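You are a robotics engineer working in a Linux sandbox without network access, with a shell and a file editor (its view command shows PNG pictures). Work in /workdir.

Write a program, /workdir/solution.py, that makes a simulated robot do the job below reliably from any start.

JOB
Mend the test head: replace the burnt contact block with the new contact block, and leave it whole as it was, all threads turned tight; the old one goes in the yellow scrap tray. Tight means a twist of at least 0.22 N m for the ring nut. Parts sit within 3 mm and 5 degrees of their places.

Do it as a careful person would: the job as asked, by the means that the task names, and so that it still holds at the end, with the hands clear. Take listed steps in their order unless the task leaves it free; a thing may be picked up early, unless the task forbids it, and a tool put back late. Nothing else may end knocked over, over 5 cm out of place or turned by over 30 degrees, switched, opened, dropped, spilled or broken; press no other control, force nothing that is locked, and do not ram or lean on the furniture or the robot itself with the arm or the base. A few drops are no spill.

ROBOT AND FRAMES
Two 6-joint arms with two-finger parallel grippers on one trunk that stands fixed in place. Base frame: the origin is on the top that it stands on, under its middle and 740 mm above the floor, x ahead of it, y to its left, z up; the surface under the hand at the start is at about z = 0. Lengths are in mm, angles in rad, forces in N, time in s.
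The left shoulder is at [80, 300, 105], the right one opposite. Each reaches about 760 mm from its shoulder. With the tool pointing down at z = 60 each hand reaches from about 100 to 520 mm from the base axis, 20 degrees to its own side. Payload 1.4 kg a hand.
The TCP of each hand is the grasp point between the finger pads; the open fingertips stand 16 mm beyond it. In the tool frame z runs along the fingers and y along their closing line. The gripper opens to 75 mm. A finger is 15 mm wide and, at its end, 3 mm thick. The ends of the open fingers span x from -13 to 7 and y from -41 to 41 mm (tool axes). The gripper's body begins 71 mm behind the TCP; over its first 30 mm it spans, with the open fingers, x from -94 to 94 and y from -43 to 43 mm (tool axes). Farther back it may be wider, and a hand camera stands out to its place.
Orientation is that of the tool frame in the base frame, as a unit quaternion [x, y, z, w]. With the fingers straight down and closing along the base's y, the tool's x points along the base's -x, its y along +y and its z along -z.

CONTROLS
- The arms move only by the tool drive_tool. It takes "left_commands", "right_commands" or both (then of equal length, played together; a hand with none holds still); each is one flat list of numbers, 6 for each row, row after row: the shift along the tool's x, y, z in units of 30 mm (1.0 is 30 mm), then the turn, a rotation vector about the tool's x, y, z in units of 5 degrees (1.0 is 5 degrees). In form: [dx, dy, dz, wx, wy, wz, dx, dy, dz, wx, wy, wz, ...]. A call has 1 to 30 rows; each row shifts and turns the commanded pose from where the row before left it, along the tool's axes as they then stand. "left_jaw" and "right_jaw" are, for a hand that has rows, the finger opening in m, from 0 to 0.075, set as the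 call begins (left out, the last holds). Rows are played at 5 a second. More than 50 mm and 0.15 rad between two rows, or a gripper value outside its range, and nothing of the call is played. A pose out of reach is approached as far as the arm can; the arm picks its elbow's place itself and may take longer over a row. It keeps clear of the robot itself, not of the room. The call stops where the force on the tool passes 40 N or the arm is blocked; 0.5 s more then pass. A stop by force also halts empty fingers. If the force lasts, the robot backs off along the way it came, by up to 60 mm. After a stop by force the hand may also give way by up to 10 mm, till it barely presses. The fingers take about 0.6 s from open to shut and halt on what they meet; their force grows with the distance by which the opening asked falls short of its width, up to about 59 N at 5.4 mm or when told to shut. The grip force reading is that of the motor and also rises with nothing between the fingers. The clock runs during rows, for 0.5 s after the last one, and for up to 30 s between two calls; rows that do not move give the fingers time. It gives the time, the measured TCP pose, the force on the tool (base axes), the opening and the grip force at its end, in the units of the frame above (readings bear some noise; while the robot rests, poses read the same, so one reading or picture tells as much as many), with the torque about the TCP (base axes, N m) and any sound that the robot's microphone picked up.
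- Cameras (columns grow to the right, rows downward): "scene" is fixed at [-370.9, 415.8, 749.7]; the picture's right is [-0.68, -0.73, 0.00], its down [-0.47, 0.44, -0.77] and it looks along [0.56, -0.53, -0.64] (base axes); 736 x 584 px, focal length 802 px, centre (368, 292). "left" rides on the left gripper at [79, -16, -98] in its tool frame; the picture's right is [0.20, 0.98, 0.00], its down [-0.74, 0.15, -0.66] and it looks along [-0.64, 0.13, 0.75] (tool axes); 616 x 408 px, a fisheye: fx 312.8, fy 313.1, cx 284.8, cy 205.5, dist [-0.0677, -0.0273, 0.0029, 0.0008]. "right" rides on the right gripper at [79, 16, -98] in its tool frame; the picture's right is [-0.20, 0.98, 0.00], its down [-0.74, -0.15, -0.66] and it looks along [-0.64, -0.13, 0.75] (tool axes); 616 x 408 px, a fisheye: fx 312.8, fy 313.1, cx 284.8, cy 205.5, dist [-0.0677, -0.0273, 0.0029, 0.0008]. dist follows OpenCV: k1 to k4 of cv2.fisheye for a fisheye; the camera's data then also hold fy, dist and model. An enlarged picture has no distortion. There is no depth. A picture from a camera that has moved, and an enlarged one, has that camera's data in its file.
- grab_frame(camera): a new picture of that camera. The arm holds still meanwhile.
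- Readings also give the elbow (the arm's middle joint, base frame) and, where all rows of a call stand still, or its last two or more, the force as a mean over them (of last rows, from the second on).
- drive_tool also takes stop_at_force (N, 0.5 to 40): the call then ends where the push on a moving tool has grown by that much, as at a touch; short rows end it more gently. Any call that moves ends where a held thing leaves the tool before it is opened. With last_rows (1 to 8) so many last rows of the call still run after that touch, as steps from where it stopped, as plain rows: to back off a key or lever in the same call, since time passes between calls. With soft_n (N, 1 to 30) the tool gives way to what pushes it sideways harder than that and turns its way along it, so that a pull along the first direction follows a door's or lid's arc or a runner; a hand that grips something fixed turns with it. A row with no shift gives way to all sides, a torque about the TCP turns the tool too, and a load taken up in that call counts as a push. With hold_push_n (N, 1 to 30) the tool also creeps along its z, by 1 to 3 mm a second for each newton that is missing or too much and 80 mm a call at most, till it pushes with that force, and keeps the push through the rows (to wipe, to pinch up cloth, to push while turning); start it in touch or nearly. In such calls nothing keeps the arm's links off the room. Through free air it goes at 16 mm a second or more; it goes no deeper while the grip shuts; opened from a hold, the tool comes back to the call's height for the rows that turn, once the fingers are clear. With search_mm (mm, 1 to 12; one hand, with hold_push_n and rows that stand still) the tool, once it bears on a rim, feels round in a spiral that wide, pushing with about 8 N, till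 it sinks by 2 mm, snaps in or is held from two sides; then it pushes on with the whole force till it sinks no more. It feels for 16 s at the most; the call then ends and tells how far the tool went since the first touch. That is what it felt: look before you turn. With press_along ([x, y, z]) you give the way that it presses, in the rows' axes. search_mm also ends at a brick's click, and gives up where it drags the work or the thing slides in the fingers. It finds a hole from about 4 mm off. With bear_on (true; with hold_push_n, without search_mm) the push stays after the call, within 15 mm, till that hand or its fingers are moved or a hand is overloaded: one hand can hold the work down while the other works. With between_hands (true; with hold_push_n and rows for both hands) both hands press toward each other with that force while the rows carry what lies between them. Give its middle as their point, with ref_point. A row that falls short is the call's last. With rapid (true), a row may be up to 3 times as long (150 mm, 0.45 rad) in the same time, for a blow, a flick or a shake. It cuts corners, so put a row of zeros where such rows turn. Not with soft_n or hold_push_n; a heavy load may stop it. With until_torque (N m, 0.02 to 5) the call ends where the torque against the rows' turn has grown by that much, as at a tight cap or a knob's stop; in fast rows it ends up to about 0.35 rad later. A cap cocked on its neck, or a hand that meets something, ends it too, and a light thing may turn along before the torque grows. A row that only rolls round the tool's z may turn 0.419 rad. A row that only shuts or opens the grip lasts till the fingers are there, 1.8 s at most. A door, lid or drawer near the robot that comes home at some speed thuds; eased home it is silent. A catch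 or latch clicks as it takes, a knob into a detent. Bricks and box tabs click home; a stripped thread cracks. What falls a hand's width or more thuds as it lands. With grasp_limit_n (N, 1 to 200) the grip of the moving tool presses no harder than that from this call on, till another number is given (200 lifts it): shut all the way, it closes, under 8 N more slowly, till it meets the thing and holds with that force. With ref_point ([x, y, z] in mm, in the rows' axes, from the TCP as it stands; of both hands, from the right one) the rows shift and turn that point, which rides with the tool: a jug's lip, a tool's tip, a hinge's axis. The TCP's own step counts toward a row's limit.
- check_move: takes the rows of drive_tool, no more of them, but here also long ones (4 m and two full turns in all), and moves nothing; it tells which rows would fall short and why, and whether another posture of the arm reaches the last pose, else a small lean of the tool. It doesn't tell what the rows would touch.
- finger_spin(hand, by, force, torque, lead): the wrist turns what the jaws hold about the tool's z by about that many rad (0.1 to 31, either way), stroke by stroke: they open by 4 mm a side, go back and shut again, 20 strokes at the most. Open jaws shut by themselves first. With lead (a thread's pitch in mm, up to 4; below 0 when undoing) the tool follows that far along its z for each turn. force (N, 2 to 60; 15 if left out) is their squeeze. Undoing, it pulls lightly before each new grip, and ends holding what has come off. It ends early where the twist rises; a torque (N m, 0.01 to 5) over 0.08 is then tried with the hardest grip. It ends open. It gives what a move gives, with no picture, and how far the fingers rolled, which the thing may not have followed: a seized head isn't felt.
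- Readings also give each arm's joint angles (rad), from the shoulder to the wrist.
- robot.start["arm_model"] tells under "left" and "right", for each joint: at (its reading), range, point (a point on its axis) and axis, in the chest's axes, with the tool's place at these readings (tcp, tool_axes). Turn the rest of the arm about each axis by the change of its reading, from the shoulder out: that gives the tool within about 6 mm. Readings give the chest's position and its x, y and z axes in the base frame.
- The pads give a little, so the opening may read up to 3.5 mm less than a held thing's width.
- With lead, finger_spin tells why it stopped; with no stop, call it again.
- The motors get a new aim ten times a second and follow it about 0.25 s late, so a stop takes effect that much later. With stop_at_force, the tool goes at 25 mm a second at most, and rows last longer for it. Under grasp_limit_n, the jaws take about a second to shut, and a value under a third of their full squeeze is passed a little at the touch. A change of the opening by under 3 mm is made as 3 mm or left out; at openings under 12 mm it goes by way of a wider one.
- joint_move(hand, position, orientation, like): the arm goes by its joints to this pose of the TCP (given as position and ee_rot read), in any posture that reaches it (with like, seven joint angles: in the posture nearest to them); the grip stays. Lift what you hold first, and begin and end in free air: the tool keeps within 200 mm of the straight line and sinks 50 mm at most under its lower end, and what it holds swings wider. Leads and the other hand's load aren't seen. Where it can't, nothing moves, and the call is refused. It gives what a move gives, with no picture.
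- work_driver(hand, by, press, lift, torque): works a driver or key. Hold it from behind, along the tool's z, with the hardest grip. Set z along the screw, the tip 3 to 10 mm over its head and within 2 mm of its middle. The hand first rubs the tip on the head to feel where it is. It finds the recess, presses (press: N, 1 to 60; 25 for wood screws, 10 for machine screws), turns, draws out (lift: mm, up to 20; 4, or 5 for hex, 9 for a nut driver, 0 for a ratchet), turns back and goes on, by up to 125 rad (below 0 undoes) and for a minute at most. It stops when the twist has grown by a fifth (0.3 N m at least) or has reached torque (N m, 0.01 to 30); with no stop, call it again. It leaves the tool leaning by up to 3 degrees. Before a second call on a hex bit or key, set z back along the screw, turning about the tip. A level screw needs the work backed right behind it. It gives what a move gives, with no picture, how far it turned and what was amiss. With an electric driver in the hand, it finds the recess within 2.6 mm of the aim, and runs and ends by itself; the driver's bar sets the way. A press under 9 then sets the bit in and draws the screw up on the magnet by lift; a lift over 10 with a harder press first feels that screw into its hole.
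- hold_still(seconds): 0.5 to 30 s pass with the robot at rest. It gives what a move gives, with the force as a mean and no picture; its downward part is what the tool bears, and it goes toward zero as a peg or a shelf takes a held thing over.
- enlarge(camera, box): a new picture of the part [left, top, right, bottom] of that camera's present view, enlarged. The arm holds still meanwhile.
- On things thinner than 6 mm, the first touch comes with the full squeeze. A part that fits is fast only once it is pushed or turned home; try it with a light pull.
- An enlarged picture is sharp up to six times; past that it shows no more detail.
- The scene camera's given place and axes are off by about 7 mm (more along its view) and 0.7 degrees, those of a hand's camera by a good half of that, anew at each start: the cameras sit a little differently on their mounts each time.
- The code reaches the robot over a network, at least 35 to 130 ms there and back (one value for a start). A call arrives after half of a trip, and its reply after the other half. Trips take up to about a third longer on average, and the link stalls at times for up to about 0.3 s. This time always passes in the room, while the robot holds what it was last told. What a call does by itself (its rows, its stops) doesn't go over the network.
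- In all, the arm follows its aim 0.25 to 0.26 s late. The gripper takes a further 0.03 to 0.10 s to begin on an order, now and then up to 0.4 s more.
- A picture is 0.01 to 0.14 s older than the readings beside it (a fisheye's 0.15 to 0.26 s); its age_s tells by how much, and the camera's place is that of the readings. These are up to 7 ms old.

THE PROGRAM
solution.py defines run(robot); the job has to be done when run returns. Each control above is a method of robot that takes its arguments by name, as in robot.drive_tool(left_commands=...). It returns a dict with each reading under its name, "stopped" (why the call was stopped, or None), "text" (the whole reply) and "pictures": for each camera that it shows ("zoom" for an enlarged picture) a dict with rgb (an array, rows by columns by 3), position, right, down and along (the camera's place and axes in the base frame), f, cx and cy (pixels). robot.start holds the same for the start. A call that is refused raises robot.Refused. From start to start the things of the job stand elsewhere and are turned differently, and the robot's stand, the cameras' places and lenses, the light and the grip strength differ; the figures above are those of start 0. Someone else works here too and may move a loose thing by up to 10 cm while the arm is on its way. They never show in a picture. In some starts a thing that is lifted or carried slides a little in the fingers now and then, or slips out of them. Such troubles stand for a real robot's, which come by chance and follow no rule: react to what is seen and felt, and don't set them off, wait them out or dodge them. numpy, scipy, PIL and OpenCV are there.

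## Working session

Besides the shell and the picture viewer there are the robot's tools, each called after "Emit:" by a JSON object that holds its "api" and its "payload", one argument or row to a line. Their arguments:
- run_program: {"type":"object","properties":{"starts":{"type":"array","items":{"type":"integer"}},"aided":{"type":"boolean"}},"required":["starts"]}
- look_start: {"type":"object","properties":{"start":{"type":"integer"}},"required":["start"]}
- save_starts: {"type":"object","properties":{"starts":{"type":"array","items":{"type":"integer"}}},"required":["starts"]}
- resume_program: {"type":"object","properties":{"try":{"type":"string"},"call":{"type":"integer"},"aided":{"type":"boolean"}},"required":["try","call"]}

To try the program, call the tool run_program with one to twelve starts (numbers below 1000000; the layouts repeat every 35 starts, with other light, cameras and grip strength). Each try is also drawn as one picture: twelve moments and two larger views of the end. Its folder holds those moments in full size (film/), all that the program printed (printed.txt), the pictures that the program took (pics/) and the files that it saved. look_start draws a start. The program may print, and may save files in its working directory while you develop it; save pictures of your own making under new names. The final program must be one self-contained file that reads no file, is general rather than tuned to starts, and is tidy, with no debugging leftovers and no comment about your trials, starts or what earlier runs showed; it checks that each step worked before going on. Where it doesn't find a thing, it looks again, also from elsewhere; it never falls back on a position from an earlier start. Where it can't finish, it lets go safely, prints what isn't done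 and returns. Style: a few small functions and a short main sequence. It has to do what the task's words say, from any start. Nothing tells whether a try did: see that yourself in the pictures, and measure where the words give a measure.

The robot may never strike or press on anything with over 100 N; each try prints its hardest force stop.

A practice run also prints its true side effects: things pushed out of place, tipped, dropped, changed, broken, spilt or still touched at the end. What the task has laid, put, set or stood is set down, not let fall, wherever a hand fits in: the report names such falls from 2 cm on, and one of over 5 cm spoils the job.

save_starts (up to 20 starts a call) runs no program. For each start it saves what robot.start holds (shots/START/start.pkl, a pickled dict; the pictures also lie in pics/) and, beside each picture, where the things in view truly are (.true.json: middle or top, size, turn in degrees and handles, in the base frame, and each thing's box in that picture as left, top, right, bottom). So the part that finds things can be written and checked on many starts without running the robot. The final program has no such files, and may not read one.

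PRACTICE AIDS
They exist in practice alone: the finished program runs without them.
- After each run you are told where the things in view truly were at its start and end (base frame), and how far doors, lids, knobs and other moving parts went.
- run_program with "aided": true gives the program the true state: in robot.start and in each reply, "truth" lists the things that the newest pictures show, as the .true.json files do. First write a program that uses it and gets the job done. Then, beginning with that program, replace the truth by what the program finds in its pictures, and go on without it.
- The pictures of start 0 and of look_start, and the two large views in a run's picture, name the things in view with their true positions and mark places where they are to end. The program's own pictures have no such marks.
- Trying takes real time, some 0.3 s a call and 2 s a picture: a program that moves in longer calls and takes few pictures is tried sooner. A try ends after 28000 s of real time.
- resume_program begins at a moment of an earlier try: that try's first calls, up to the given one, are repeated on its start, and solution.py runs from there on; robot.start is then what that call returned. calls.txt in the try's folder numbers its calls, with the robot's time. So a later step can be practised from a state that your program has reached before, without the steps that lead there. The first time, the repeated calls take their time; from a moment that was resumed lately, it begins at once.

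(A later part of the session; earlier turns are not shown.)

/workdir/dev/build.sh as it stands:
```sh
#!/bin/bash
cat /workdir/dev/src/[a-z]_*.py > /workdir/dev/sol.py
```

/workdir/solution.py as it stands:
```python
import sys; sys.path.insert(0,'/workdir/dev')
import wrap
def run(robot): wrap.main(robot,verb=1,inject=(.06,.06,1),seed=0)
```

```bash
cd /workdir/dev; cat src/c_arm.py
```

```text
# ---------------------------------------------------------------- an arm

ROW_UNITS = np.r_[[30.0] * 3, [np.radians(5)] * 3]
WRIST = shift(-44, 0, -166.25)
WRIST_MOTOR = box((40, 72, 105), (-32, 0, 32), (-31, 35))      # it sticks out from the wrist, away from the base
FINGER_BOX, WORK_BOX = [165, 110, 405, 350], [150, 10, 430, 290]


def subdivided(path, stride, swing):
    """The path with poses put in, so that no step is longer than stride or turns by more than swing."""
    poses = [path[0]]
    for start, end in zip(path, path[1:]):
        step = step_between(start, end)
        count = int(max(norm(step[:3]) / stride, norm(step[3:]) / swing)) + 1
        poses += [stepped(start, step * (i + 1) / count) for i in range(count)]
    return poses


class Arm:
    """One arm with its camera. Its poses are the readings, set level by what the camera has seen."""

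    def __init__(self, robot, side):
        self.robot, self.side = robot, side
        self.outward = 1 if side == 'left' else -1
        self.base = np.array([60.0, 300.0 * self.outward, 0.0])
        self.gains = colour_gains(robot.start['pictures'][side])
        self.lean = np.zeros(2)             # by how much the readings are out of level, along and across the arm
        self.table = 0.0                    # the height at which this arm finds the table
        self.mount = np.eye(4)              # where the camera finds the fingers, against where they should be
        self.held, self.grip = None, None   # the thing in the hand and its pose in the tool frame
        self.held_widths = (0, OPEN)        # between these openings the thing is still there
        self.trail = []                     # poses by which the hand has come, the latest first
        self.resting = False
        self.read(robot.start)

    def read(self, reply):
        self.reading = (shift(*reply[self.side + '_position'])
                        @ turn(*Rotation.from_quat(reply[self.side + '_ee_rot']).as_rotvec()))
        self.width = reply[self.side + '_width']
        self.moment = np.array(reply[self.side + '_moment'])
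        return reply

    @property
    def pose(self):
        return self.leaned(self.reading, -1)

    def azimuth(self, poses):
        return np.arctan2(poses[..., 1, 3] - self.base[1], poses[..., 0, 3] - self.base[0])

    def leaned(self, poses, sign=1):
        """The readings that belong to these poses, or with sign -1 the other way round."""
        heading = turn(z=self.azimuth(poses))
        result = heading @ turn(*sign * self.lean) @ inv(heading) @ poses
        result[..., :3, 3] = poses[..., :3, 3]
        return result

    def level_on(self, seen):
        """Take the pose of something that is known to stand level as level, and return it anew."""
        relative = inv(self.pose) @ seen
        up = (turn(z=-self.azimuth(self.reading)) @ seen)[:3, 2]
        self.lean = self.lean + (-up[1], up[0])
        return self.pose @ relative

    def at(self, azimuth, radius, z, yaw=0.0, tilt_x=0.0, tilt_y=0.0):
        """The hand's pose in cylinder coordinates round the arm's base; yaw 0 has the camera on the inside."""
        return shift(*self.base) @ turn(z=azimuth) @ shift(radius, 0, z) @ turn(tilt_x, tilt_y) @ turn(z=yaw) @ DOWN

    def coordinates(self, pose):
        azimuth = self.azimuth(pose)
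        local = turn(z=-azimuth) @ shift(*-self.base) @ pose @ DOWN
        tilt = np.array([-local[1, 2], local[0, 2]]) / np.sinc(tilt_of(local) / np.pi)
        return np.r_[azimuth, local[0, 3], local[2, 3], yaw_of(local), tilt]

    def slack(self, poses):
        """How far the joints stay from their limits at these poses; below zero, a pose is out of reach."""
        upper, fore, crank = 264, 252.24, .2402
        wrist = shift(*-self.base) @ self.leaned(poses) @ WRIST
        wrist = turn(z=-np.arctan2(wrist[..., 1, 3], wrist[..., 0, 3])) @ wrist
        lean = np.arctan2(wrist[..., 0, 2], -wrist[..., 2, 2])
        out, up = wrist[..., 0, 3] - 20 - 74 * np.sin(lean), wrist[..., 2, 3] - 105 + 74 * np.cos(lean)
        span = np.hypot(out, up)
        elbow = np.arccos(np.clip((upper ** 2 + fore ** 2 - span ** 2) / (2 * upper * fore), -1, 1))
        forearm = np.arctan2(up, out) - np.arcsin(np.clip(upper * np.sin(elbow) / span, -1, 1))
        return np.minimum.reduce([crank - .035 + lean - forearm, elbow - crank - .09, (2.7 - elbow) / 3,
                                  (2.059 - abs(yaw_of(wrist @ DOWN))) / 2])

    def clearance(self, poses, balls):
        """How far these balls on the tool and the wrist's motor stay from both bases, the mast and its pole."""
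        wrist = poses @ WRIST
        heading = turn(z=self.azimuth(wrist))
        motor = apply(heading, [(64, 0, 12)]) + wrist[..., None, :3, 3]
        middles, radii = np.concatenate([apply(poses, balls[:, :3]), motor], -2), np.r_[balls[:, 3], 39]
        shoulder, upper_arm = (self.base + apply(heading, [point]) for point in ((21, 0, 111), (61, 0, 250)))
        other_base = self.base * (1, -1, 1)
        body = [(self.base, shoulder, 43), (shoulder, upper_arm, 3), (other_base, other_base + (0, 0, 300), 60),
                ((0, 0, 0), (0, 0, 36), 48), ((0, 0, 70), (-175, 0, 670), 17)]
        body += [(base + (0, -71, 37), base + (0, 71, 37), 40) for base in (self.base, other_base)]
        return np.min([to_line(middles, start, end) - radius - radii for start, end, radius in body], (0, -1))

    def awkwardness(self, poses, balls):
        """A cost for hand poses near the joints' limits or the robot's own body; inf for the impossible."""
        slack, clearance = self.slack(poses), self.clearance(poses, balls)
        costs = .12 / np.maximum(slack, .02) + np.interp(clearance, (-12, 4, 12, 30), (36, 14, 3, 0))
        return np.where((slack > 0) & (clearance > -12), costs, np.inf)

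    def hull_points(self, poses, points):
        """These points of the tool frame and those of the wrist's motor, for the hand at each of the poses."""
        wrist = poses @ WRIST
        motor = apply(turn(z=self.azimuth(wrist)), WRIST_MOTOR) + wrist[..., None, :3, 3]
        return np.concatenate([apply(poses, points), motor], -2)

    def rows(self, path):
        readings = self.leaned(np.array(path))
        return np.array([step_between(a, b) for a, b in zip(readings, readings[1:])]) / ROW_UNITS

    def can_follow(self, path):
        """Ask the robot whether it would get along the path."""
        picks = np.unique(np.linspace(0, len(path) - 1, 29).round().astype(int))
        rows = self.rows([self.pose, *np.array(path)[picks]])
        try:
            reply = self.robot.check_move(**{self.side + '_commands': rows.ravel().tolist()})
        except self.robot.Refused:
            return False
        return 'fall short' not in reply['text']

    def drive(self, rows, **options):
        """Play the rows and tell whether they were stopped."""
        self.resting = False
        for first in range(0, len(rows), 30):
            commands = {self.side + '_commands': np.ravel(rows[first:first + 30]).tolist()}
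            stopped = self.read(self.robot.drive_tool(**commands, **options))['stopped']
            self.check_load()
            if stopped:
                return True
        return False

    def check_load(self):
        if self.held and not self.held_widths[0] < self.width < self.held_widths[1]:
            lost, self.held = self.held, None
            lost.pose = self.pose @ self.grip
            raise Trouble(f'the {lost.name} has left the fingers')

    def follow(self, path, stride=35, swing=.14, **options):
        return self.drive(self.rows(subdivided([self.pose, *path], stride, swing)), **options)

    def settle(self, pose, within=.7, tries=4):
        """The soft joints stop short of an aim, so what is left is commanded again. Return the distance left."""
        for _ in range(tries):
            error = step_between(self.pose, pose)
            if norm(error[:3]) < within and norm(error[3:]) < within / 100:
                break
            self.follow([pose], stride=12)
        return norm(step_between(self.pose, pose)[:3])

    def lower(self, depth, force):
        """Go straight down, at most by depth; tell whether something was met."""
        return self.follow([shift(z=-depth) @ self.pose], stop_at_force=force)

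    def lift(self, height):
        self.follow([shift(z=height) @ self.pose], stride=8)

    def jaws(self, width, **options):
        self.drive(np.zeros((2, 6)), **{self.side + '_jaw': min(width, OPEN) / 1000}, **options)

    def open_to(self, width):
        if not self.held and abs(self.width - width) > 3:
            self.jaws(width)

    def release(self):
        thing, self.held = self.held, None
        thing.pose = self.pose @ self.grip
        self.jaws(self.width + 16)

    def view_of(self, picture):
        view = View(picture, self.gains, self.pose @ inv(self.mount) @ inv(self.reading))
        view.screens = [corners for corners, _, _ in moved(fingers(self.width + 1), self.pose)]
        return view

    def look(self, zoom=None):
        self.read(self.robot.hold_still(seconds=.5))
        self.check_load()
        reply = self.robot.enlarge(camera=self.side, box=zoom) if zoom else self.robot.grab_frame(camera=self.side)
        return self.view_of(reply['pictures']['zoom' if zoom else self.side])

    def calibrate(self):
        """Find out how the camera sits on the hand, from the open fingers in its picture."""
        view = self.look(FINGER_BOX)
        view.screens = []
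        seen, match = fit(view, self.pose, fingers(self.width), (4, 4, 4, .004, .004, .004),
                          (50, 40, 30, 20, 12, 6, 4, 3))
        if match > .35:
            self.mount = self.mount @ inv(self.pose) @ seen
        return match > .35

    def find_grip(self, view):
        """Measure where the held thing sits in the hand, for it may slide there."""
        thing, twist = self.held, .1 if self.held.yaws > 1 else 1e-4
        seen, match = fit(view, self.pose, moved(thing.edges, self.grip), (4, 1, 4, .02, .08, twist))
        if match > .4:
            self.grip = inv(self.pose) @ seen @ self.grip
        view.screens += [corners for corners, _, _ in moved(thing.edges, self.pose @ self.grip)]
        return match > .4
```

```bash
cd /workdir/dev; cat src/d_cell.py
```

```text
# ---------------------------------------------------------------- the workplace

LOWEST_TRAVEL = 45              # whatever is carried stays this high, clear of all that lies flat on the table
HEAD_CLEAR = 76                 # a part's foot is clear of all that is on the head at this height
LEAFLET_DOUBT = 22              # how far the leaflet may stand from where it is seen
DETOURS = np.transpose(combinations(*[[0, -25, 25, -50, 50, -75, 75, -100, 100]] * 2))     # across and along the arm


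class Cell:
    """Both arms and what is known of the table."""

    def __init__(self, robot):
        self.robot = robot
        self.arms = [Arm(robot, 'left'), Arm(robot, 'right')]
        self.scene_gains = colour_gains(robot.start['pictures']['scene'])
        self.head, self.dowels, self.tray = test_head(), dowels(), scrap_tray()
        self.hood, self.nut, self.plate = dust_hood(), ring_nut(), guide_plate()
        self.old_block = contact_block('burnt contact block', 'brown')
        self.new_block = contact_block('new contact block', 'green')
        self.stack = [self.old_block, self.plate, self.nut, self.hood]      # what is on the head, from below
        self.things = [self.head, self.dowels, self.tray, self.new_block, *self.stack]
        self.leaflet = None
        self.failed_grasps = []
        self.cells = np.stack(np.meshgrid(np.arange(-60, 501, 10), np.arange(-660, 661, 10), [0.0]), -1)[:, :, 0]
        self.bare = np.zeros(self.cells.shape[:2], np.float32)              # 1 where bare table has been seen

    @property
    def on_head(self):
        return [self.dowels, *self.stack]

    def put_head(self, pose):
        self.head.pose = pose
        for part in self.on_head:
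            part.pose = pose @ shift(z=part.seat)

    def note_table(self, view):
        near = norm(self.cells - view.eye, axis=-1) < 3 * view.eye[2]
        self.bare = np.maximum(self.bare, near * view.shows('table', self.cells).round())

    def scene_view(self):
        return View(self.robot.grab_frame(camera='scene')['pictures']['scene'], self.scene_gains)

    def nearest_arm(self, thing):
        return min(self.arms, key=lambda arm: norm(thing.pose[:2, 3] - arm.base[:2]) + 40 * arm.resting)

    def ground(self, points, margin, headroom=0.0, without=()):
        """The height of what stands under the points (-inf for the table), everything widened by margin."""
        def distance(middle, yaw, length, width):
            local = (points[..., :2] - middle[:2]) @ turn(z=yaw)[:2, :2]
            beyond = abs(local) - (length, width)
            return local[..., 0], norm(np.maximum(beyond, 0), axis=-1) + np.minimum(beyond.max(-1), 0)

        depth, gap = distance(self.leaflet[:3, 3], yaw_of(self.leaflet), -LEAFLET_FOOT, LEAFLET_HALF_WIDTH)
        board = np.clip((depth - LEAFLET_FOOT + margin + LEAFLET_DOUBT) * LEAFLET_SLOPE, 0, LEAFLET_HEIGHT)
        height = np.where(gap < margin + LEAFLET_DOUBT, board, -np.inf)
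        for thing in self.things:
            if thing.pose is not None and thing not in without:
                length, width, radius = thing.footprint
                gap = distance(thing.middle, yaw_of(thing.pose), length, width)[1] - radius
                over = (abs(gap + 2) - 2 if thing is self.tray else gap) < margin
                top = thing.top + headroom * (1 if thing in self.on_head else 2)
                height = np.where(over, np.maximum(height, top), height)
        return height

    def route(self, arm, start, goal, load):
        """The best way for the hand with its load, round things rather than over them; None if there is none."""
        first, last = arm.coordinates(start), arm.coordinates(goal)
        count = int(max(norm(goal[:2, 3] - start[:2, 3]), 200 * norm(last[3:] - first[3:])) / 25) + 4
        azimuth, radius, z, *turns = np.linspace(first, last, count).T[..., None]
        z[1:-1] = z.min()
        from_ends = np.minimum(np.arange(count), np.arange(count)[::-1])[:, None, None]

        def raised(detours, extra=0):
            """The poses at these detours, as high as they have to be, and whether the load hangs over something."""
            poses = arm.at(azimuth + detours[..., 0] / radius, radius + detours[..., 1], z, *turns)
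            points = arm.hull_points(poses, load.points)
            ground = self.ground(points, np.minimum(4 + 5 * from_ends, 18) + extra, 9, [load.thing])
            floor = np.maximum(ground, arm.table + np.minimum(25 + 10 * from_ends, LOWEST_TRAVEL))
            over = np.isfinite(ground[..., :len(load.rim)]).any(-1)
            return shift(z=np.maximum((floor - points[..., 2]).max(-1), 0)) @ poses, over

        (poses, _), (roomy, over) = raised(DETOURS), raised(DETOURS, 20)
        costs = arm.awkwardness(poses, load.balls) / 2 + poses[..., 2, 3] / 10 + roomy[..., 2, 3] / 25 + 2 * over
        if load.thing:      # what falls beside the base is hard to get back
            costs += np.maximum(210 - radius - DETOURS[:, 1], 0) / 8
        chain = cheapest_chain(poses[..., :2, 3], costs)
        if chain is None:
            return None
        detours = DETOURS[chain].astype(float)
        detours[1:-1] = (detours[:-2] + 2 * detours[1:-1] + detours[2:]) / 4
        path = raised(detours[:, None])[0][:, 0]
        apart = abs(np.subtract.outer(np.arange(count), np.arange(count)))
        path[:, 2, 3] = (path[:, 2, 3] - 18 * np.maximum(apart - 1, 0)).max(1)
        return [*path, path[-1], goal] if arm.slack(path[1:]).min() > 0 else None

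    def find_route(self, arm, *legs):
        """A way that the arm can follow, or None. Each leg is a goal and the load that is taken there."""
        path = [arm.pose]
        for goal, load in legs:
            route = self.route(arm, path[-1], goal, load)
            if not route or not arm.can_follow(path + route):
                return None
            path += route
        return path[1:]

    def go(self, arm, goals, costs):
        """Go to the cheapest of the goals that can be reached, and return its number.

        Where none can, the hand backs out along the way it came and tries from there.
        """
        load = Load(arm, arm.width, arm.held, arm.grip)
        while np.isfinite(costs).any():
            for number in cheapest(costs, 20):
                path = self.find_route(arm, (goals[number], load))
                if path:
                    arm.trail = path[-5::-3][:3]
                    if arm.follow(path):
                        raise Trouble(f'the {arm.side} arm was stopped on its way')
                    return number
            if not arm.trail:
                break
            arm.follow(self.route(arm, arm.pose, shift(z=load.overhang) @ arm.trail.pop(0), load) or [arm.pose])
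        raise Trouble(f'no way was found for the {arm.side} arm')

    def rest(self, arm):
        if not arm.resting:
            azimuth, radius = combinations([.6, .9, .3, 1.2], [235, 200, 270])
            goals = arm.at(azimuth * arm.outward, radius, 135)
            self.go(arm, goals, self.costs(arm, goals, OPEN) + np.arange(len(goals)))
            arm.resting = True

    def make_room_for(self, arm):
        self.rest(self.arms[arm is self.arms[0]])

    def travel(self, arm, goals, costs):
        self.make_room_for(arm)
        return self.go(arm, goals, costs)

    def costs(self, arm, poses, width, rise=0.0, without=()):
        """How awkward these hand poses are, from which the hand also has to rise; inf for the impossible."""
        balls = hand_balls(width, arm.outward)
        costs = np.maximum(arm.awkwardness(poses, balls), arm.awkwardness(shift(z=rise) @ poses, balls))
        possible = np.isfinite(costs)
        points = arm.hull_points(poses[possible], hand_points(width))
        touching, close = ((self.ground(points, margin, without=[arm.held, *without]) > points[..., 2] - 2).any(-1)
                           for margin in (3, 14))
        costs[possible] += np.where(touching, np.inf, 2.0 * close)
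        return costs


class Load:
    """The room that a hand takes up, with the thing that it may hold, as points and as balls in the tool frame."""

    def __init__(self, arm, width, thing=None, grip=None):
        self.thing, self.rim, self.balls = thing, np.zeros((0, 3)), hand_balls(width, arm.outward)
        if thing:
            radius = norm(thing.footprint)
            self.rim = apply(grip, np.r_[disc(radius, 0)[::6], disc(radius, thing.height)[::12]])
            self.balls = np.r_[self.balls, [(*self.rim.mean(0), radius)]]
        self.points = np.r_[self.rim, hand_points(width)]
        self.overhang = self.points[:, 2].max() - hand_points(width)[:, 2].max()


def cheapest(costs, count):
    return [number for number in np.argsort(costs)[:count] if np.isfinite(costs[number])]


def cheapest_chain(places, costs):
    """One place of each row, from the first of the first row to the first of the last, in short steps."""
    total, choices = np.where(np.arange(costs.shape[1]), np.inf, 0), []
    for before, after, cost in zip(places, places[1:], costs[1:]):
        strides = norm(after[:, None] - before, axis=-1)
        options = total + np.where(strides < 42, (strides / 25) ** 2, np.inf)
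        choices.append(options.argmin(1))
        total = options.min(1) + cost
    chain = [0]
    for choice in reversed(choices):
        chain.insert(0, choice[chain[0]])
    return chain if np.isfinite(total[0]) else None
```

```bash
cd /workdir/dev; cat src/e_find.py
```

```text
# ---------------------------------------------------------------- finding things

def sightings(cell, view, thing, table=0.0):
    """Rough places of the thing by its colour, on the table or on the head, the nearest to its last one first."""
    places = []
    for pixel in blobs(view, thing):
        if not is_printed(view, pixel, cell.leaflet):
            for foot in [thing.seat] if thing in cell.stack else [0, cell.head.height, 60]:
                place = view.point_at(pixel, table + foot + .35 * thing.height) - (0, 0, .35 * thing.height)
                on_head = cell.head.pose is not None and norm(place[:2] - cell.head.pose[:2, 3]) < 75
                within_reach = min(norm(place - arm.base) for arm in cell.arms) < 520 and place[0] > -80
                if within_reach and (on_head or not foot or thing in cell.stack):
                    places.append(place)
    last = (200, 0, 0) if thing.pose is None else thing.pose[:3, 3]
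    return sorted(places, key=lambda place: norm(place - last))


def best_fit(view, thing, places, attitudes):
    """Try the thing in each attitude at each place; return the best pose and its match, less the farther off it is."""
    middles = shift(*np.transpose(places)) @ shift(z=thing.height / 2)
    starts = (middles[:, None] @ attitudes.reshape(-1, 4, 4)).reshape(-1, 4, 4) @ shift(z=-thing.height / 2)
    for tilt, reaches in ((.06, (20, 10, 6, 4)), (.15, (12, 8, 6, 4, 3, 3))):
        spread = (15, 15, 10, tilt, tilt, .3 if thing.yaws > 1 else 1e-4)
        poses, matches = map(np.array, zip(*(fit(view, start, thing.edges, spread, reaches) for start in starts)))
        matches -= norm(poses[:, :3, 3] - thing.pose[:3, 3], axis=1) / 1200
        starts = poses[cheapest(-matches, 5)]
    return starts[0], matches.max()


def spot(cell, arm, thing):
    """Look for a loose thing with the hand's camera and note how it lies; tell whether it was seen."""
    view = arm.look()
    cell.note_table(view)
    view.screens += [apply(other.pose, other.body) for other in (cell.hood, cell.nut)
                     if other is not thing and other is not arm.held
                     and norm(other.middle - view.eye) < norm(thing.middle - view.eye)]
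    if arm.held:
        arm.find_grip(view)
    places = sightings(cell, view, thing, arm.table)[:4]
    upright = turn(z=yaw_of(thing.pose) + circle(thing.yaws))
    fallen = [turn(z=circle(max(thing.yaws, 12))) @ fall for fall in thing.falls]
    pose, match = None, 0.0
    for attitudes in (attitude(thing.pose), upright, np.array(fallen)):
        if places and len(attitudes) and match < .85:
            other, other_match = best_fit(view, thing, places, attitudes)
            if other_match > match + .05:
                pose, match = other, other_match
    if match > .5:
        thing.pose = pose
    return match > .5


def look_at(cell, arm, place):
    """Take the hand to where its camera has a good view of that place."""
    yaw, back, up = combinations(circle(18), (0, 35, 70), (0, -25, 25))
    goals = shift(*place) @ shift(z=95 + up) @ turn(z=arm.azimuth(shift(*place)) + yaw) @ DOWN @ shift(back)
    if arm.width < HALF_OPEN:
        arm.open_to(HALF_OPEN)
    cell.travel(arm, goals, cell.costs(arm, goals, arm.width) + abs(wrap(yaw)) + back / 25 + abs(up) / 15)


def search_places(cell, thing):
    """Where to look for a thing: where it was, where the scene camera sees its colour, then all over the table."""
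    if thing.pose is not None:
        yield thing.pose[:3, 3].copy()
    for arm in cell.arms:
        if not arm.held:
            cell.rest(arm)
    yield from sightings(cell, cell.scene_view(), thing)[:3]
    last = next((known.pose[:3, 3].copy() for known in (thing, cell.head) if known.pose is not None), np.zeros(3))
    sweep = [arm.at(azimuth * arm.outward, radius, 0)[:3, 3] for arm in cell.arms
             for azimuth, radius in ((-1.6, 230), (-1, 330), (-.7, 200), (-.2, 280), (.5, 230), (1.2, 200), (1.8, 200))]
    yield from sorted(sweep, key=lambda place: norm(place - last))


def seek(cell, thing):
    """Find the thing with the camera of the nearer hand, and return that arm."""
    for place in search_places(cell, thing):
        thing.pose = shift(*place) @ (np.eye(4) if thing.pose is None else attitude(thing.pose))
        arm = cell.nearest_arm(thing)
        try:
            look_at(cell, arm, place)
        except Trouble:
            continue
        if spot_hood_on_head(cell, arm) if thing in cell.stack else spot(cell, arm, thing):
            return arm
    raise Unfinished(f'the {thing.name} was not found')


def measure_head(cell, arm, view, rough):
    """Fit the head in the picture and note its pose; tell whether it matched."""
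    covers = [part.body * (1.1, 1.1, 1) + (0, 0, part.seat) for part in cell.on_head]
    screens, pose = view.screens, cell.head.pose
    spread = (20, 20, 15, .08, .08, .08) if rough else (4, 4, 4, .02, .02, .03)
    for reaches in ((45, 35, 25), (20, 12, 6, 4, 3)) if rough else ((20, 12, 6, 4, 3),):
        view.screens = screens + [apply(pose, cover) for cover in covers]
        pose, match = fit(view, pose, cell.head.edges, spread, reaches)
    view.screens = screens
    if match > .65:
        cell.put_head(arm.level_on(pose))
        arm.table = cell.head.pose[2, 3]
    return match > .65


def see_head(cell, arm, rough=False):
    """Measure the head and what the hand holds: finely in an enlarged picture, roughly in a whole one."""
    for whole in (rough, True):
        view = arm.look(None if whole else WORK_BOX)
        if arm.held and not arm.find_grip(view):
            raise Trouble(f'the {arm.held.name} is not where it should be in the hand')
        if measure_head(cell, arm, view, whole):
            return view
    raise Trouble('the head was not recognised')


def spot_hood_on_head(cell, arm):
    view = arm.look()
    cell.note_table(view)
    for place in sightings(cell, view, cell.hood, arm.table)[:3]:
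        cell.put_head(shift(*place) @ shift(z=-cell.hood.seat))
        if measure_head(cell, arm, view, rough=True):
            return True
    return False


def back_away(cell, arm):
    """Get a hand clear of the leaflet, beside which or before which it may stand."""
    depth, across = (inv(cell.leaflet) @ arm.pose)[:2, 3]
    beside = depth > LEAFLET_FOOT + 20 and abs(across) < LEAFLET_HALF_WIDTH + 140
    aside, back = np.sign(across) * 80 * beside * cell.leaflet[:3, 1], -70 * cell.leaflet[:3, 0]
    arm.follow([shift(*aside) @ arm.pose, shift(*aside + back) @ arm.pose], **{arm.side + '_jaw': OPEN / 1000})


def survey(cell):
    """Get the hands away from the leaflet, set up their cameras, and find the things of the job."""
    pictures = cell.robot.start['pictures']
    views = [View(pictures['scene'], cell.scene_gains)] + [arm.view_of(pictures[arm.side]) for arm in cell.arms]
    cell.leaflet = find_leaflet(views)
    for place in sightings(cell, views[0], cell.hood)[:1]:
        cell.put_head(shift(*place) @ shift(z=-cell.hood.seat))
    for arm in cell.arms:
        back_away(cell, arm)
    for arm in cell.arms:
        cell.rest(arm)
        if not arm.calibrate():
            raise Unfinished(f'the {arm.side} camera does not show the fingers')
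        views.append(arm.look())
    views.append(cell.scene_view())
    cell.leaflet = find_leaflet(views)
    for view in views:
        cell.note_table(view)
        for thing in (cell.tray, cell.new_block):
            for place in sightings(cell, view, thing)[:thing.pose is None]:
                thing.pose = shift(*place)
    seek(cell, cell.hood)
```

```bash
cd /workdir/dev; cat src/f_steps.py
```

```text
# ---------------------------------------------------------------- taking and setting down

GRIP_FORCE = 40
RELAY = 25                      # what it costs to set a part down and take it anew


def grasps(part, pose):
    """The hand poses (in the part's frame) that can grip the part when it lies at that pose, and a cost for each.

    Besides square on, a block can be taken askew and off its middle, to get it out of a tight spot.
    """
    yaws, skews, offsets = (circle(24), 0, 0) if part.width else (circle(4), np.linspace(-5, 6, 12) * .26, (0, -8, 8))
    yaw, pitch, skew, offset = combinations(yaws, wrap(circle(48)), skews, offsets)
    hands = turn(z=skew) @ attitude(pose) @ turn(z=yaw) @ DOWN @ turn(y=pitch) @ shift(z=-9)
    hands[:, :3, 3] += apply(pose, [(0, 0, part.waist)]) + offset[:, None] * np.cross(hands[:, :3, 1], (0, 0, 1))
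    heights = apply(hands, hand_points(part.opening))[..., 2] - part.lowest(pose)
    lift = np.maximum(2.5 - heights[:, :FINGERTIPS].min(1), 0)
    usable = (heights.min(1) + lift > 2.4) & (lift < 8) & (abs(hands[:, 2, 1]) < .35) & (abs(pitch) <= part.most_pitch)
    return (inv(pose) @ shift(z=lift) @ hands)[usable], (15 * abs(skew) + abs(offset))[usable]


def is_square(part, hands):
    """Whether the fingers close square on the sides of the part."""
    closing_line = abs(hands[..., :2, 1])
    return (norm(closing_line, axis=-1) if part.width else closing_line.max(-1)) > .985


def stances(part, pose, hands):
    """For each grasp, the most upright pose in which the part can be put on a floor without the hand touching it.

    With a grasp that is not square, the part has to stay as it lay at that pose.
    """
    leans = np.array(sorted(wrap(circle(72)), key=abs))
    closing_line = hands[:, None, :3, 1] * (1, 1, 0)
    poses = turn(*np.moveaxis(closing_line * leans[:, None], -1, 0))
    poses[~is_square(part, hands)] = attitude(pose)
    poses = shift(z=-part.lowest(poses)) @ poses
    heights = apply(poses @ hands[:, None], hand_points(part.opening))[..., 2]
    heights[..., :FINGERTIPS] += 6
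    return poses[np.arange(len(hands)), (heights.min(-1) > 1.5).argmax(1)]


def slant_costs(part, pose, hands):
    """A cost for each grasp: how far from upright it leaves the part, and how slanted the hand is."""
    return 40 * tilt_of(stances(part, pose, hands)) + 12 * tilt_of(pose @ hands @ DOWN)


def rise_from(cell, pose):
    """How far a part has to rise from this pose before it can travel."""
    at_head = norm(pose[..., :2, 3] - cell.head.pose[:2, 3], axis=-1) < 20
    return np.maximum(at_head * (HEAD_CLEAR + cell.head.pose[2, 3] - pose[..., 2, 3]), 25)


def hand_costs(cell, arm, part, poses, hands):
    """The costs of the hand poses (in the part's frame) for the part at these poses."""
    from_head = norm(apply(poses, [(0, 0, part.waist)])[..., :2] - cell.head.pose[:2, 3], axis=-1).max()
    under = [cell.head] * bool(from_head < 55) + cell.on_head * bool(from_head < 20)
    return cell.costs(arm, poses @ hands, part.opening, rise_from(cell, poses), [part, *under])


def delivery_costs(cell, arm, part, goals, hands):
    """As hand_costs, for the places where a part ends up; these take a square, upright grasp and more room."""
    proper = (tilt_of(goals @ hands @ DOWN) < .12) & is_square(part, hands)
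    return 2 * hand_costs(cell, arm, part, goals, hands) + np.where(proper, 0, np.inf)


def grasp_options(cell, arm, part, goals):
    """The arm's ways to take the part, as (cost, arm, grasp, goal); with no goal, the part has to be set down."""
    hands, oddness = grasps(part, part.pose)
    slants = tilt_of(part.pose @ hands @ DOWN)
    taking = hand_costs(cell, arm, part, part.pose, hands) + oddness + 1.5 * arm.resting
    if part in cell.stack:
        taking[(slants > .12) | (oddness > 0)] = np.inf
    possible, relayed = np.isfinite(taking), taking + RELAY
    relayed[possible] += slant_costs(part, part.pose, hands[possible])
    options = []
    if goals is not None:
        relayed += norm(goals[0, :2, 3] - arm.base[:2]) / 60
        for number in cheapest(np.where(oddness, np.inf, taking + 12 * slants), 30):
            costs = taking[number] + delivery_costs(cell, arm, part, goals, hands[number])
            options += [(costs[n], arm, hands[number], goals[n]) for n in cheapest(costs, 2)]
    return options + [(relayed[n], arm, hands[n], None) for n in cheapest(relayed, 200)]


def choose_grasp(cell, part, goals):
    """The arm and the grasp that best get the part to one of the goals or, failing that, off its place."""
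    options = [option for arm in cell.arms for option in grasp_options(cell, arm, part, goals)]
    for _ in range(min(len(options), 40)):
        misses = np.reshape(cell.failed_grasps, (-1, 1, 4, 4)) - [part.pose @ option[2] for option in options]
        repeats = (norm(misses * (50, 50, 50, 1), axis=(-2, -1)) < 30).sum(0)
        _, arm, hand, goal = options.pop(np.argmin([option[0] for option in options] + 6 * repeats))
        cell.failed_grasps.append(part.pose @ hand)
        cell.make_room_for(arm)
        arm.open_to(part.opening)
        legs = [(part.pose @ hand, Load(arm, part.opening))]
        if goal is not None:
            legs.append((goal @ hand, Load(arm, part.opening, part, inv(hand))))
        if cell.find_route(arm, *legs):
            return arm, hand
    raise Trouble(f'no hand can take the {part.name}')


def reach_for(cell, part, goals):
    """Bring a hand over the part and measure it from there; return the arm and the grasp."""
    for _ in range(4):
        arm, hand = choose_grasp(cell, part, goals)
        expected = part.pose
        cell.travel(arm, shift(z=[35, 28, 22]) @ expected @ hand, np.zeros(3))
        if part in cell.stack:
            see_head(cell, arm, rough=True)
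        elif not spot(cell, arm, part):
            raise Trouble(f'the {part.name} is no longer there')
        change = step_between(expected, part.pose)
        if norm(change[:3]) < 30 and norm(change[3:]) < .25 and arm.can_follow(shift(z=[22, 0]) @ part.pose @ hand):
            return arm, hand
    raise Trouble(f'the hand does not get at the {part.name}')


def close_on(arm, part, least, most):
    arm.jaws(0, grasp_limit_n=GRIP_FORCE)
    if not least - 4 < arm.width < most + 2.5:
        arm.jaws(part.opening)
        raise Trouble(f'the fingers did not close on the {part.name}')


def take(cell, part, goals=None):
    """Get the part into the hand that can best bring it to one of the goals, and return that arm."""
    arm, hand = reach_for(cell, part, goals)
    width, goal = part.width or np.ptp(part.body @ hand[:3, 1]), part.pose @ hand
    if part in cell.stack and not part.width:       # the boss under a block is wider than the block
        goal = shift(z=2) @ goal
    least = width if is_square(part, hand) else part.height
    arm.open_to(min(width + 20, part.opening))
    arm.settle(shift(z=22) @ goal, within=1.5, tries=2)
    met = arm.follow([goal], stop_at_force=8) and arm.pose[2, 3] - goal[2, 3] > 4
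    if met or arm.settle(goal, within=1, tries=2) > 6:
        arm.lift(25)
        raise Trouble(f'the fingers did not get down beside the {part.name}')
    close_on(arm, part, least, width)
    grip = inv(arm.pose) @ part.pose
    grip[1, 3] -= apply(grip, [(0, 0, part.waist)])[0, 1]
    if part in cell.stack:
        if part is cell.nut:
            unscrew(cell, arm)
        cell.stack.remove(part)
    arm.held, arm.held_widths, arm.grip = part, (least - 7, arm.width + 6), grip
    cell.failed_grasps.clear()
    arm.lift(rise_from(cell, arm.pose @ arm.grip))
    return arm


def parking_places(cell, arm, part, count):
    """Places on bare table for the part, away from everything else, and a cost for each."""
    radius = max(part.footprint) + 22
    kernel = cv2.getStructuringElement(cv2.MORPH_ELLIPSE, (int(radius / 5) | 1,) * 2).astype(np.float32)
    doubt = 1 - cv2.filter2D(cell.bare, -1, kernel / kernel.sum(), borderType=cv2.BORDER_CONSTANT)
    places, doubt = cell.cells[::2, ::2].reshape(-1, 3), doubt[::2, ::2].ravel()
    to_base = norm(places - arm.base, axis=1)
    costs = 60 * doubt + norm(places - cell.head.pose[:3, 3], axis=1) / 90 + abs(to_base - 270) / 80
    costs += np.maximum(200 - norm(places, axis=1), 0) / 20 + np.where((to_base < 170) | (to_base > 440), np.inf, 0)
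    rooms = [(radius, np.inf), (radius + 28, 1.5), (radius + 45, .7)] + [(radius + 80, 3)] * (not part.upright)
    for room, cost in rooms:
        costs[np.isfinite(cell.ground(places, room, without=[part]))] += cost
    best = cheapest(costs, count)
    return shift(*places[best, :2].T, arm.table), costs[best]


def set_down(cell, arm, poses, costs):
    """Carry the held part to the cheapest of the poses and let go of it once it stands."""
    part, hand = arm.held, inv(arm.grip)
    number = cell.travel(arm, shift(z=30) @ poses @ hand, costs + hand_costs(cell, arm, part, poses, hand))
    arm.find_grip(arm.look())
    goal = poses[number] @ inv(arm.grip)
    arm.settle(shift(z=22) @ goal, within=3, tries=2)
    if not arm.lower(45, force=5):
        raise Trouble(f'nothing was felt under the {part.name}')
    if arm.pose[2, 3] - goal[2, 3] > 14:
        cell.bare[norm(cell.cells - poses[number][:3, 3], axis=-1) < 50] = 0
        raise Trouble(f'something is in the way of the {part.name}')
    arm.release()
    arm.lift(25)


def onward_costs(cell, part, poses, goals):
    """What it will cost to take the part from each of these poses, to stand it up or to bring it to a goal."""
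    hands, oddness = grasps(part, poses[0])
    hands = hands[oddness == 0]
    slants = slant_costs(part, poses[0], hands)
    best, costs = cheapest(slants, 4), []
    for arm in cell.arms:
        rest = slants[best] - slants.min()
        if goals is not None and tilt_of(poses[0]) < .1:
            rest = delivery_costs(cell, arm, part, goals[:, None], hands[best]).min(0)
        costs.append(hand_costs(cell, arm, part, poses[:, None], hands[best]) + rest)
    remoteness = 0 if goals is None else norm(poses[:, :2, 3] - goals[0, :2, 3], axis=1) / 20
    return np.minimum(np.min(costs, (0, 2)), RELAY + remoteness)


def park(cell, arm, goals=None):
    """Set the held part down on the table, as upright as can be and so that it can be taken on from there."""
    part = arm.held
    stance = stances(part, part.pose, inv(arm.grip)[None])[0]
    fussy = not part.width or tilt_of(stance) > 1
    places, costs = parking_places(cell, arm, part, 250 if fussy else 40)
    poses, costs = (places[:, None] @ turn(z=circle(12)) @ stance).reshape(-1, 4, 4), np.repeat(costs, 12)
    if fussy:
        costs += onward_costs(cell, part, poses, goals)
    set_down(cell, arm, poses, costs)


def in_tray(cell):
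    """Poses in the middle of the tray for the burnt block, the same side up as it lies."""
    if cell.tray.pose is None:
        seek(cell, cell.tray)
    lying = attitude(cell.old_block.pose)
    return cell.tray.pose @ shift(z=4 - cell.old_block.lowest(lying)) @ turn(z=circle(12)) @ lying


def is_scrapped(cell):
    return (abs(apply(inv(cell.tray.pose), [cell.old_block.middle])[0]) < (52, 40, 30)).all()


def lay_in_tray(cell, arm):
    """Carry the held block to the tray, making sure of its place on the way, and set it down."""
    for _ in range(3):
        expected, hand = cell.tray.pose, inv(arm.grip)
        cell.travel(arm, shift(z=50) @ in_tray(cell) @ hand, hand_costs(cell, arm, arm.held, in_tray(cell), hand))
        if not spot(cell, arm, cell.tray):
            seek(cell, cell.tray)
        elif norm(cell.tray.middle - apply(expected, [(0, 0, 11)])) < 25:
            set_down(cell, arm, in_tray(cell), np.zeros(12))
            arm.lift(20)
            return
    raise Trouble('the tray was not reached')


# ---------------------------------------------------------------- the ring nut

RUN_DOWN_TORQUE, TIGHT_TORQUE = .15, .37
MOST_TURNS = 8 * 2 * np.pi


def wrench_pose(cell, yaw):
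    return cell.head.pose @ shift(z=cell.nut.seat + cell.nut.waist + 13) @ turn(z=yaw) @ DOWN


def yaw_on_head(cell, arm, near):
    return near + wrap(yaw_of(inv(cell.head.pose) @ arm.pose @ DOWN) - near)


def stroke_range(cell, arm):
    """The least and the greatest yaw to which the hand can turn round the nut."""
    now = yaw_on_head(cell, arm, 0)
    limits = []
    for way in (-1, 1):
        yaws = now + way * np.arange(0, 4, .15)
        costs = cell.costs(arm, wrench_pose(cell, yaws), OPEN, HEAD_CLEAR - cell.nut.seat, cell.on_head)
        count = max(np.argmin(np.r_[np.isfinite(costs), False]), 1)
        while count > 1 and not arm.can_follow(wrench_pose(cell, yaws[:count] + way * .1)):
            count -= 1
        limits.append(yaws[count - 1])
    if limits[1] - limits[0] < .6:
        raise Trouble('the hand has no room to turn the nut')
    return limits


def roll(arm, angle, pace=.3, **options):
    """Turn the nut, counterclockwise from above if the angle is positive, and go along with its thread."""
    count = int(abs(angle) / pace) + 1
    row = np.array([0, 0, -angle / (2 * np.pi) * THREAD_PITCH, 0, 0, -angle]) / count / ROW_UNITS
    return arm.drive(np.tile(row, (count, 1)), **options)


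def take_nut_anew(cell, arm, yaw, middle):
    """Let go of the nut and take it at that yaw, or nearer the middle one if need be; return the yaw."""
    arm.jaws(OPEN)
    for yaw in np.linspace(yaw, middle, 5)[:3]:
        roll(arm, yaw - yaw_on_head(cell, arm, middle), pace=.4)
        if arm.settle(wrench_pose(cell, yaw), within=1.5, tries=3) < 4.5:
            break
    close_on(arm, cell.nut, cell.nut.width, cell.nut.width)
    return yaw


def unscrew(cell, arm):
    """Turn the nut back stroke by stroke until a light pull lifts it."""
    first, last = stroke_range(cell, arm)
    middle, turned = (first + last) / 2, 0
    while turned < MOST_TURNS:
        angle = last - yaw_on_head(cell, arm, middle)
        roll(arm, angle)
        turned += angle
        height = arm.pose[2, 3]
        arm.lift(12)
        if arm.pose[2, 3] - height > 4 and abs(arm.width - cell.nut.width) < 4:
            return
        first = take_nut_anew(cell, arm, first, middle)
    raise Trouble('the ring nut does not come off')


def tighten(arm, idle):
    """Turn on in small steps until the twist is well above the idle one; tell whether it got there."""
    for _ in range(18):
        arm.drive(np.r_[[(0, 0, 0, 0, 0, .04)], np.zeros((2, 6))] / ROW_UNITS)
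        if arm.moment[2] - idle > TIGHT_TORQUE:
            return True
    return False


def screw_on(cell, arm):
    """Run the nut down its thread stroke by stroke, then turn it tight."""
    last, first = stroke_range(cell, arm)
    middle, turned, idle = (first + last) / 2, 0, [0.0]
    if tilt_of(arm.pose @ DOWN) > .07:
        first = take_nut_anew(cell, arm, first, middle)
    while turned < MOST_TURNS:
        angle = last - yaw_on_head(cell, arm, middle)
        if roll(arm, angle, pace=.2, hold_push_n=4, until_torque=RUN_DOWN_TORQUE):
            take_nut_anew(cell, arm, min(middle + .4, first), middle)
            if tighten(arm, np.median(idle)):
                return
        else:
            idle.append(arm.moment[2])
        turned += max(-angle, 1)
        first = take_nut_anew(cell, arm, first, middle)
    raise Trouble('the ring nut does not get tight')


# ---------------------------------------------------------------- putting parts on the head

def on_seat(cell, part):
    return cell.head.pose @ shift(z=part.seat) @ turn(z=circle(24 if part is cell.nut else 1))


def foot_height(cell, arm):
    return (inv(cell.head.pose) @ arm.pose @ arm.grip)[2, 3]


def come_down(arm, start, aim, depth):
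    """Go up from start and in one even move down to that depth below the aim.

    The way is always the same, so that the soft joints lag alike each time and the lag drops out.
    """
    place = arm.coordinates(aim)
    for run_up in (22, 17, 12):
        aside = arm.at(*place + (-6 / place[1], -4, run_up, .04, .02, 0))
        if arm.slack(aside) > .01:
            break
    clear = shift(z=max(aim[2, 3] + 7 - start[2, 3], 0)) @ start
    descent = subdivided(shift(z=[.64 * run_up, -depth]) @ aim, 4, .14)
    arm.drive(arm.rows([*subdivided([start, clear, aside], 35, .14), aside, *descent]))


def thread_on(cell, arm, yaw):
    """Get the held part past the top of what stands on the head.

    After each touch the aim is corrected; it also goes round in a widening spiral, and the push grows.
    """
    rim, pressed = max(other.seat + other.height for other in cell.on_head), 0
    see_head(cell, arm, rough=True)
    for touch in range(-1, 16):
        depth = 6.5 + .3 * touch if touch >= 0 else -5
        aside = .36 * np.sqrt(max(touch - 1, 0)) * np.array([np.cos(2.4 * touch), np.sin(2.4 * touch)])
        aim = cell.head.pose @ shift(*aside, rim) @ turn(z=yaw) @ inv(arm.grip)
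        come_down(arm, shift(z=-pressed) @ arm.pose, aim, depth)
        see_head(cell, arm)
        if foot_height(cell, arm) < rim - 3.5:
            return
        pressed = (foot_height(cell, arm) - rim + depth) * (depth > 0)
    arm.lift(15)
    raise Trouble(f'the {arm.held.name} does not go on')


def fit_on(cell, arm):
    """Bring the held part down onto its seat, and see that it sits."""
    part, hand = arm.held, inv(arm.grip)
    seats = on_seat(cell, part)
    costs = hand_costs(cell, arm, part, seats, hand)
    above = shift(z=HEAD_CLEAR - part.seat + np.array([[8], [0]])) @ seats @ hand
    number = cell.travel(arm, above.reshape(-1, 4, 4), np.r_[costs, costs + 1]) % len(seats)
    thread_on(cell, arm, circle(len(seats))[number])
    seated = part.seat + (8 if part is cell.nut else 3)
    for force in (6, 10, 15):
        if foot_height(cell, arm) > seated:
            arm.lower(foot_height(cell, arm) - part.seat + 12, force)
    if foot_height(cell, arm) > seated:
        arm.lift(rise_from(cell, arm.pose @ arm.grip))
        raise Trouble(f'the {part.name} sticks on its way down')
    cell.stack.append(part)
    arm.held = None
    if part is cell.nut:
        screw_on(cell, arm)
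    arm.jaws(arm.width + 16)
    arm.lift(35)
    check_seat(cell, arm, part)


def check_seat(cell, arm, part):
    view = see_head(cell, arm)
    edges = [edge for edge in part.edges if edge[1] != 'hole']
    seen, match = fit(view, part.pose, edges, (3, 3, 6, .05, .05, 1e-4 if part.width else .05))
    error = step_between(part.pose, seen)
    if match < .5 or norm(error[:2]) > 3 or abs(error[2]) > 2 or norm(error[3:]) > .06:
        if part is not cell.nut:
            cell.stack.remove(part)
        raise Trouble(f'the {part.name} does not sit as it should')


# ---------------------------------------------------------------- the job

def let_go(cell):
    """Leave whatever the hands hold in a safe place."""
    for arm in cell.arms:
        if arm.held:
            park(cell, arm)
        elif not arm.resting:
            arm.jaws(arm.width + 16)


def fetch(cell, part, goals):
    """Take the part and return the arm; or, if that grip won't get it to a goal, lay it ready and return None."""
    arm = take(cell, part, goals)
    if delivery_costs(cell, arm, part, goals, inv(arm.grip)).min() < RELAY + 5:
        return arm
    park(cell, arm, goals)
    return None


def set_aside(cell, part):
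    park(cell, take(cell, part))
    return part.upright


def scrap(cell, block):
    goals = in_tray(cell)
    if is_scrapped(cell):
        return True
    arm = fetch(cell, block, goals)
    if arm:
        lay_in_tray(cell, arm)
    return arm and spot(cell, arm, block) and is_scrapped(cell)


def put_on(cell, part):
    arm = fetch(cell, part, on_seat(cell, part))
    if arm:
        fit_on(cell, arm)
    return part in cell.stack


def persist(cell, step, part):
    """Do the step with the part. After any trouble, set the part down, look for it and begin again."""
    for attempt in range(14):
        try:
            if attempt:
                let_go(cell)
            if part not in cell.stack:
                seek(cell, part)
            if step(cell, part):
                return
        except Trouble as trouble:
            print(f'Trying again: {trouble}.')
    raise Unfinished(f'the {part.name} could not be brought to its place')


def steps(cell):
    plan = ([('take off', set_aside, part) for part in (cell.hood, cell.nut, cell.plate)]
            + [('scrap', scrap, cell.old_block)]
            + [('put on', put_on, part) for part in (cell.new_block, cell.plate, cell.nut, cell.hood)])
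    return [('find the parts', partial(survey, cell))] + [(f'{verb} the {part.name}', partial(persist, cell, step, part))
                                                          for verb, step, part in plan]


def run(robot):
    cell = Cell(robot)
    to_do = steps(cell)
    try:
        while to_do:
            to_do[0][1]()
            to_do.pop(0)
        print('The test head is mended.')
    except (Trouble, Unfinished, robot.Refused) as reason:
        print(f'Stopped: {reason}. Not done: {", ".join(name for name, _ in to_do)}.')
    for _ in range(3):
        try:
            let_go(cell)
            for arm in cell.arms:
                cell.rest(arm)
            return
        except (Trouble, robot.Refused) as reason:
            print(f'The hands are not clear yet: {reason}.')
```

```bash
cd /workdir/dev; ./build.sh; cp -r src src_v4; cp sol.py ../solution.py; cat wrap.py
```

```text
"""Development wrapper: logging, checkpoints, resume."""
import sys,pickle,time,traceback,functools
import numpy as np
import sol
np.set_printoptions(precision=1,suppress=True,linewidth=200)
class Proxy:
    def __init__(s,robot,n=0): s.r=robot;s.n=n;s.start=robot.start;s.Refused=robot.Refused;s.t=0;s.last={};s.checks=0
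    def __getattr__(s,k):
        f=getattr(s.r,k)
        def call(**kw):
            if k=='drive_tool' and SLIP and CELL: kw=slip(s,kw)
            s.n+=1;r=f(**kw)
            if k=='check_move':
                s.checks+=1
                if 'fall short' in r['text'] and VERB>1: log('   check:',r['text'][:150])
                return r
            s.t=r.get('time_s',s.t);s.last.update(r)
            odd={a:b for a,b in r.items() if not a.startswith(('left_','right_','chest','time_s','text','stopped','truth','pictures','arm_model','taken')) and 'joints allow' not in a and 'times; it has' not in a}
            if odd: log('   odd',k,str(odd)[:200])
            if r.get('stopped') and (VERB>1 or 'as much as was asked' not in r['stopped']): log('   stop:',r['stopped'][:140])
            return r
        return call
def slip(s,kw):
    """practice: let the held part go at a random moment"""
    cell=CELL[0];arm=next((a for a in cell.arms if a.held and a.side+'_commands' in kw),None)
    if not arm or SLIPS.get((STEP[0]),0)>=SLIP[2]: return kw
    key=arm.side+'_commands';rows=np.reshape(kw[key],(-1,6));pose=arm.pose
    for i,row in enumerate(rows):
        pose=sol.stepped(pose,row*sol.ROW_UNITS);d=np.linalg.norm(pose[:2,3]-cell.head.pose[:2,3])
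        if RNG[0].random()<.2*(SLIP[1] if 8<d<85 else SLIP[0]): break
    else: return kw
    SLIPS[STEP[0]]=SLIPS.get(STEP[0],0)+1
    if i: s.n+=1;s.r.drive_tool(**{**kw,key:rows[:i].ravel().tolist()})
    s.n+=1;r=s.r.drive_tool(**{key:rows[i:i+2].ravel().tolist(),arm.side+'_jaw':min(arm.width+10,75)/1000})
    arm.read(r);log('INJECT',arm.held.name,fmt(sol.inv(cell.head.pose)@arm.pose@arm.grip))
    return {key:[0.]*12,arm.side+'_jaw':0.}
SLIP=None;SLIPS={};STEP=[0];RNG=[]
P=None;VERB=1;FITS=[];PICS=[]
def log(*a): print(f'[{P.n} {P.t:.0f}]',*a,flush=True,file=open('log.txt','a'))
def fmt(T): return f'{T[:3,3]} y{np.degrees(sol.yaw_of(T)):.1f} t{np.degrees(sol.tilt_of(T)):.1f}'
def patch(o,name,after):
    f=getattr(o,name)
    @functools.wraps(f)
    def g(*a,**k):
        r=f(*a,**k);after(r,*a,**k);return r
    setattr(o,name,g)
LAST={};CELL=[]
def install():
    def vi(r,v,pic,gains,*a): v.id=len(PICS);PICS.append(dict(pic={k:x for k,x in pic.items() if k!='rgb'},png=sol.cv2.imencode('.png',pic['rgb'])[1],gains=gains,pose=v.pose,call=P.n))
    patch(sol.View,'__init__',vi)
    def fi(r,v,start,edges,spread,reaches=None):
        LAST['m']=r[1];LAST['id']=v.id
        if reaches is None or reaches[-1]==3: FITS.append(dict(id=v.id,start=start,pose=r[0],match=r[1],edges=edges,screens=list(v.screens),spread=spread))
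    patch(sol,'fit',fi)
    m=lambda:f"m{LAST.get('m',0):.2f} #{LAST.get('id')}"
    patch(sol.Arm,'calibrate',lambda r,a:log(a.side,'mount',a.mount[:3,3],m()))
    patch(sol.Arm,'find_grip',lambda r,a,v:log('  grip',fmt(sol.inv(a.grip)@sol.DOWN),m()))
    patch(sol,'measure_head',lambda r,c,a,v,rough=False:log('  head',fmt(c.head.pose),m(),'lean',np.degrees(a.lean),('held '+fmt(sol.inv(c.head.pose)@a.pose@a.grip)+f" F{P.last[a.side+'_ft_force'][2]}") if a.held else ''))
    patch(sol,'spot',lambda r,c,a,t:log('  spot',t.name,r,fmt(t.pose),f"m{max([f['match'] for f in FITS[-15:] if (f['pose']==t.pose).all()]+[0]):.2f} #{len(PICS)-1}"))
    patch(sol,'find_leaflet',lambda r,v:log('leaflet',fmt(r)))
    patch(sol,'choose_grasp',lambda r,c,p,g:log(' grasp',p.name,r[0].side,fmt(r[1]@sol.DOWN),f'clear {r[0].clearance(p.pose@r[1],sol.hand_balls(p.opening,r[0].outward)):.0f}'))
    patch(sol.Cell,'go',lambda r,c,a,g,k:log('  travel',a.side,fmt(a.pose@sol.DOWN),'miss',sol.step_between(a.pose,g[r])[:3],f'cost {k[r]:.1f} rank {(k<k[r]).sum()}'))
    patch(sol,'close_on',lambda r,a,p,*w:log('  closed',a.width,fmt(sol.inv(CELL[0].head.pose if p.name=='ring nut' and p in CELL[0].stack else p.pose)@a.pose@sol.DOWN)))
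    patch(sol.Arm,'lower',lambda r,a,*x,**k:log('  lower',r,fmt(a.pose@a.grip) if a.held else '',P.last[a.side+'_ft_force']))
    patch(sol,'stroke_range',lambda r,c,a:log('  strokes',np.degrees(r)))
    patch(sol,'roll',lambda r,a,x,*y,**k:k.get('pace')!=.4 and log(f'  roll {np.degrees(x):.0f}',r,fmt(a.pose@sol.DOWN),P.last[a.side+'_ft_force'],a.moment.tolist()))
    patch(sol,'check_seat',lambda r,c,a,p:log(' seat ok',p.name,fmt(sol.inv(p.pose)@FITS[-1]['pose']),m()))
    patch(sol,'tighten',lambda r,a,i:log(f'  tighten {r} idle {i:.2f}',fmt(a.pose@sol.DOWN),a.moment.tolist()))
    patch(sol.Arm,'jaws',lambda r,a,w,**k:w==0 and log('  shut',a.width))
    ti=sol.Trouble.__init__
    sol.Trouble.__init__=lambda s,*a:(log('TROUBLE',*a,[P.last.get(k+'_width') for k in('left','right')]),Exception.__init__(s,*a))[1]
def dump(cell,name):
    for o in (cell,*cell.arms): o.robot=None
    pickle.dump((cell,P.n),open(name,'wb'))
    for o in (cell,*cell.arms): o.robot=P
def main(robot,resume=None,stop=99,verb=1,extra=None,inject=None,seed=0):
    global P,VERB,SLIP
    SLIP=inject;RNG.append(np.random.default_rng(seed+int(abs(sum(robot.start['left_position']))*10)))
    VERB=verb;P=Proxy(robot);install();first=0;t0=time.time()
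    if resume:
        import glob
        cell,P.n=pickle.load(open(f'/workdir/runs/{resume[0]}/cp{resume[1]}.pkl','rb'));first=resume[1]
        for o in (cell,*cell.arms): o.robot=P
        fresh=[sol.test_head(),sol.dowels(),sol.scrap_tray(),sol.dust_hood(),sol.ring_nut(),sol.guide_plate(),sol.contact_block('burnt contact block','brown'),sol.contact_block('new contact block','green')]
        for t in cell.things:
            for f in fresh:
                if f.name==t.name: t.__dict__.update({k:v for k,v in f.__dict__.items() if k!='pose'})
        cell.__dict__.setdefault('failed_grasps',[])
        for a in cell.arms: a.__dict__.setdefault('held_widths',(0,75));a.__dict__.setdefault('trail',[])
    real=sol.steps;Cell=sol.Cell
    def steps(c):
        out=[];CELL.append(c)
        for i,(name,f) in enumerate(real(c)):
            if first<=i<stop:
                def g(i=i,name=name,f=f):
                    STEP[0]=i;sol.Cell=Cell;dump(c,f'cp{i}.pkl');log(f'== {i} {name} (real {time.time()-t0:.0f}s, checks {P.checks})');f();dump(c,f'cp{i+1}.pkl')
                out.append((name,g))
        if extra: out.append(('extra',lambda:extra(c)))
        return out
    sol.steps=steps
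    if resume: sol.Cell=lambda r:cell
    sol.print=lambda *a:(log(*a),a[0].startswith('Trying') or print(a[0][:100]))
    try: sol.run(P)
    except Exception: traceback.print_exc(file=sys.stdout)
    log(f'end real {time.time()-t0:.0f}s cpu {time.process_time():.0f}s')
    pickle.dump((PICS,FITS),open('fits.pkl','wb'))
```

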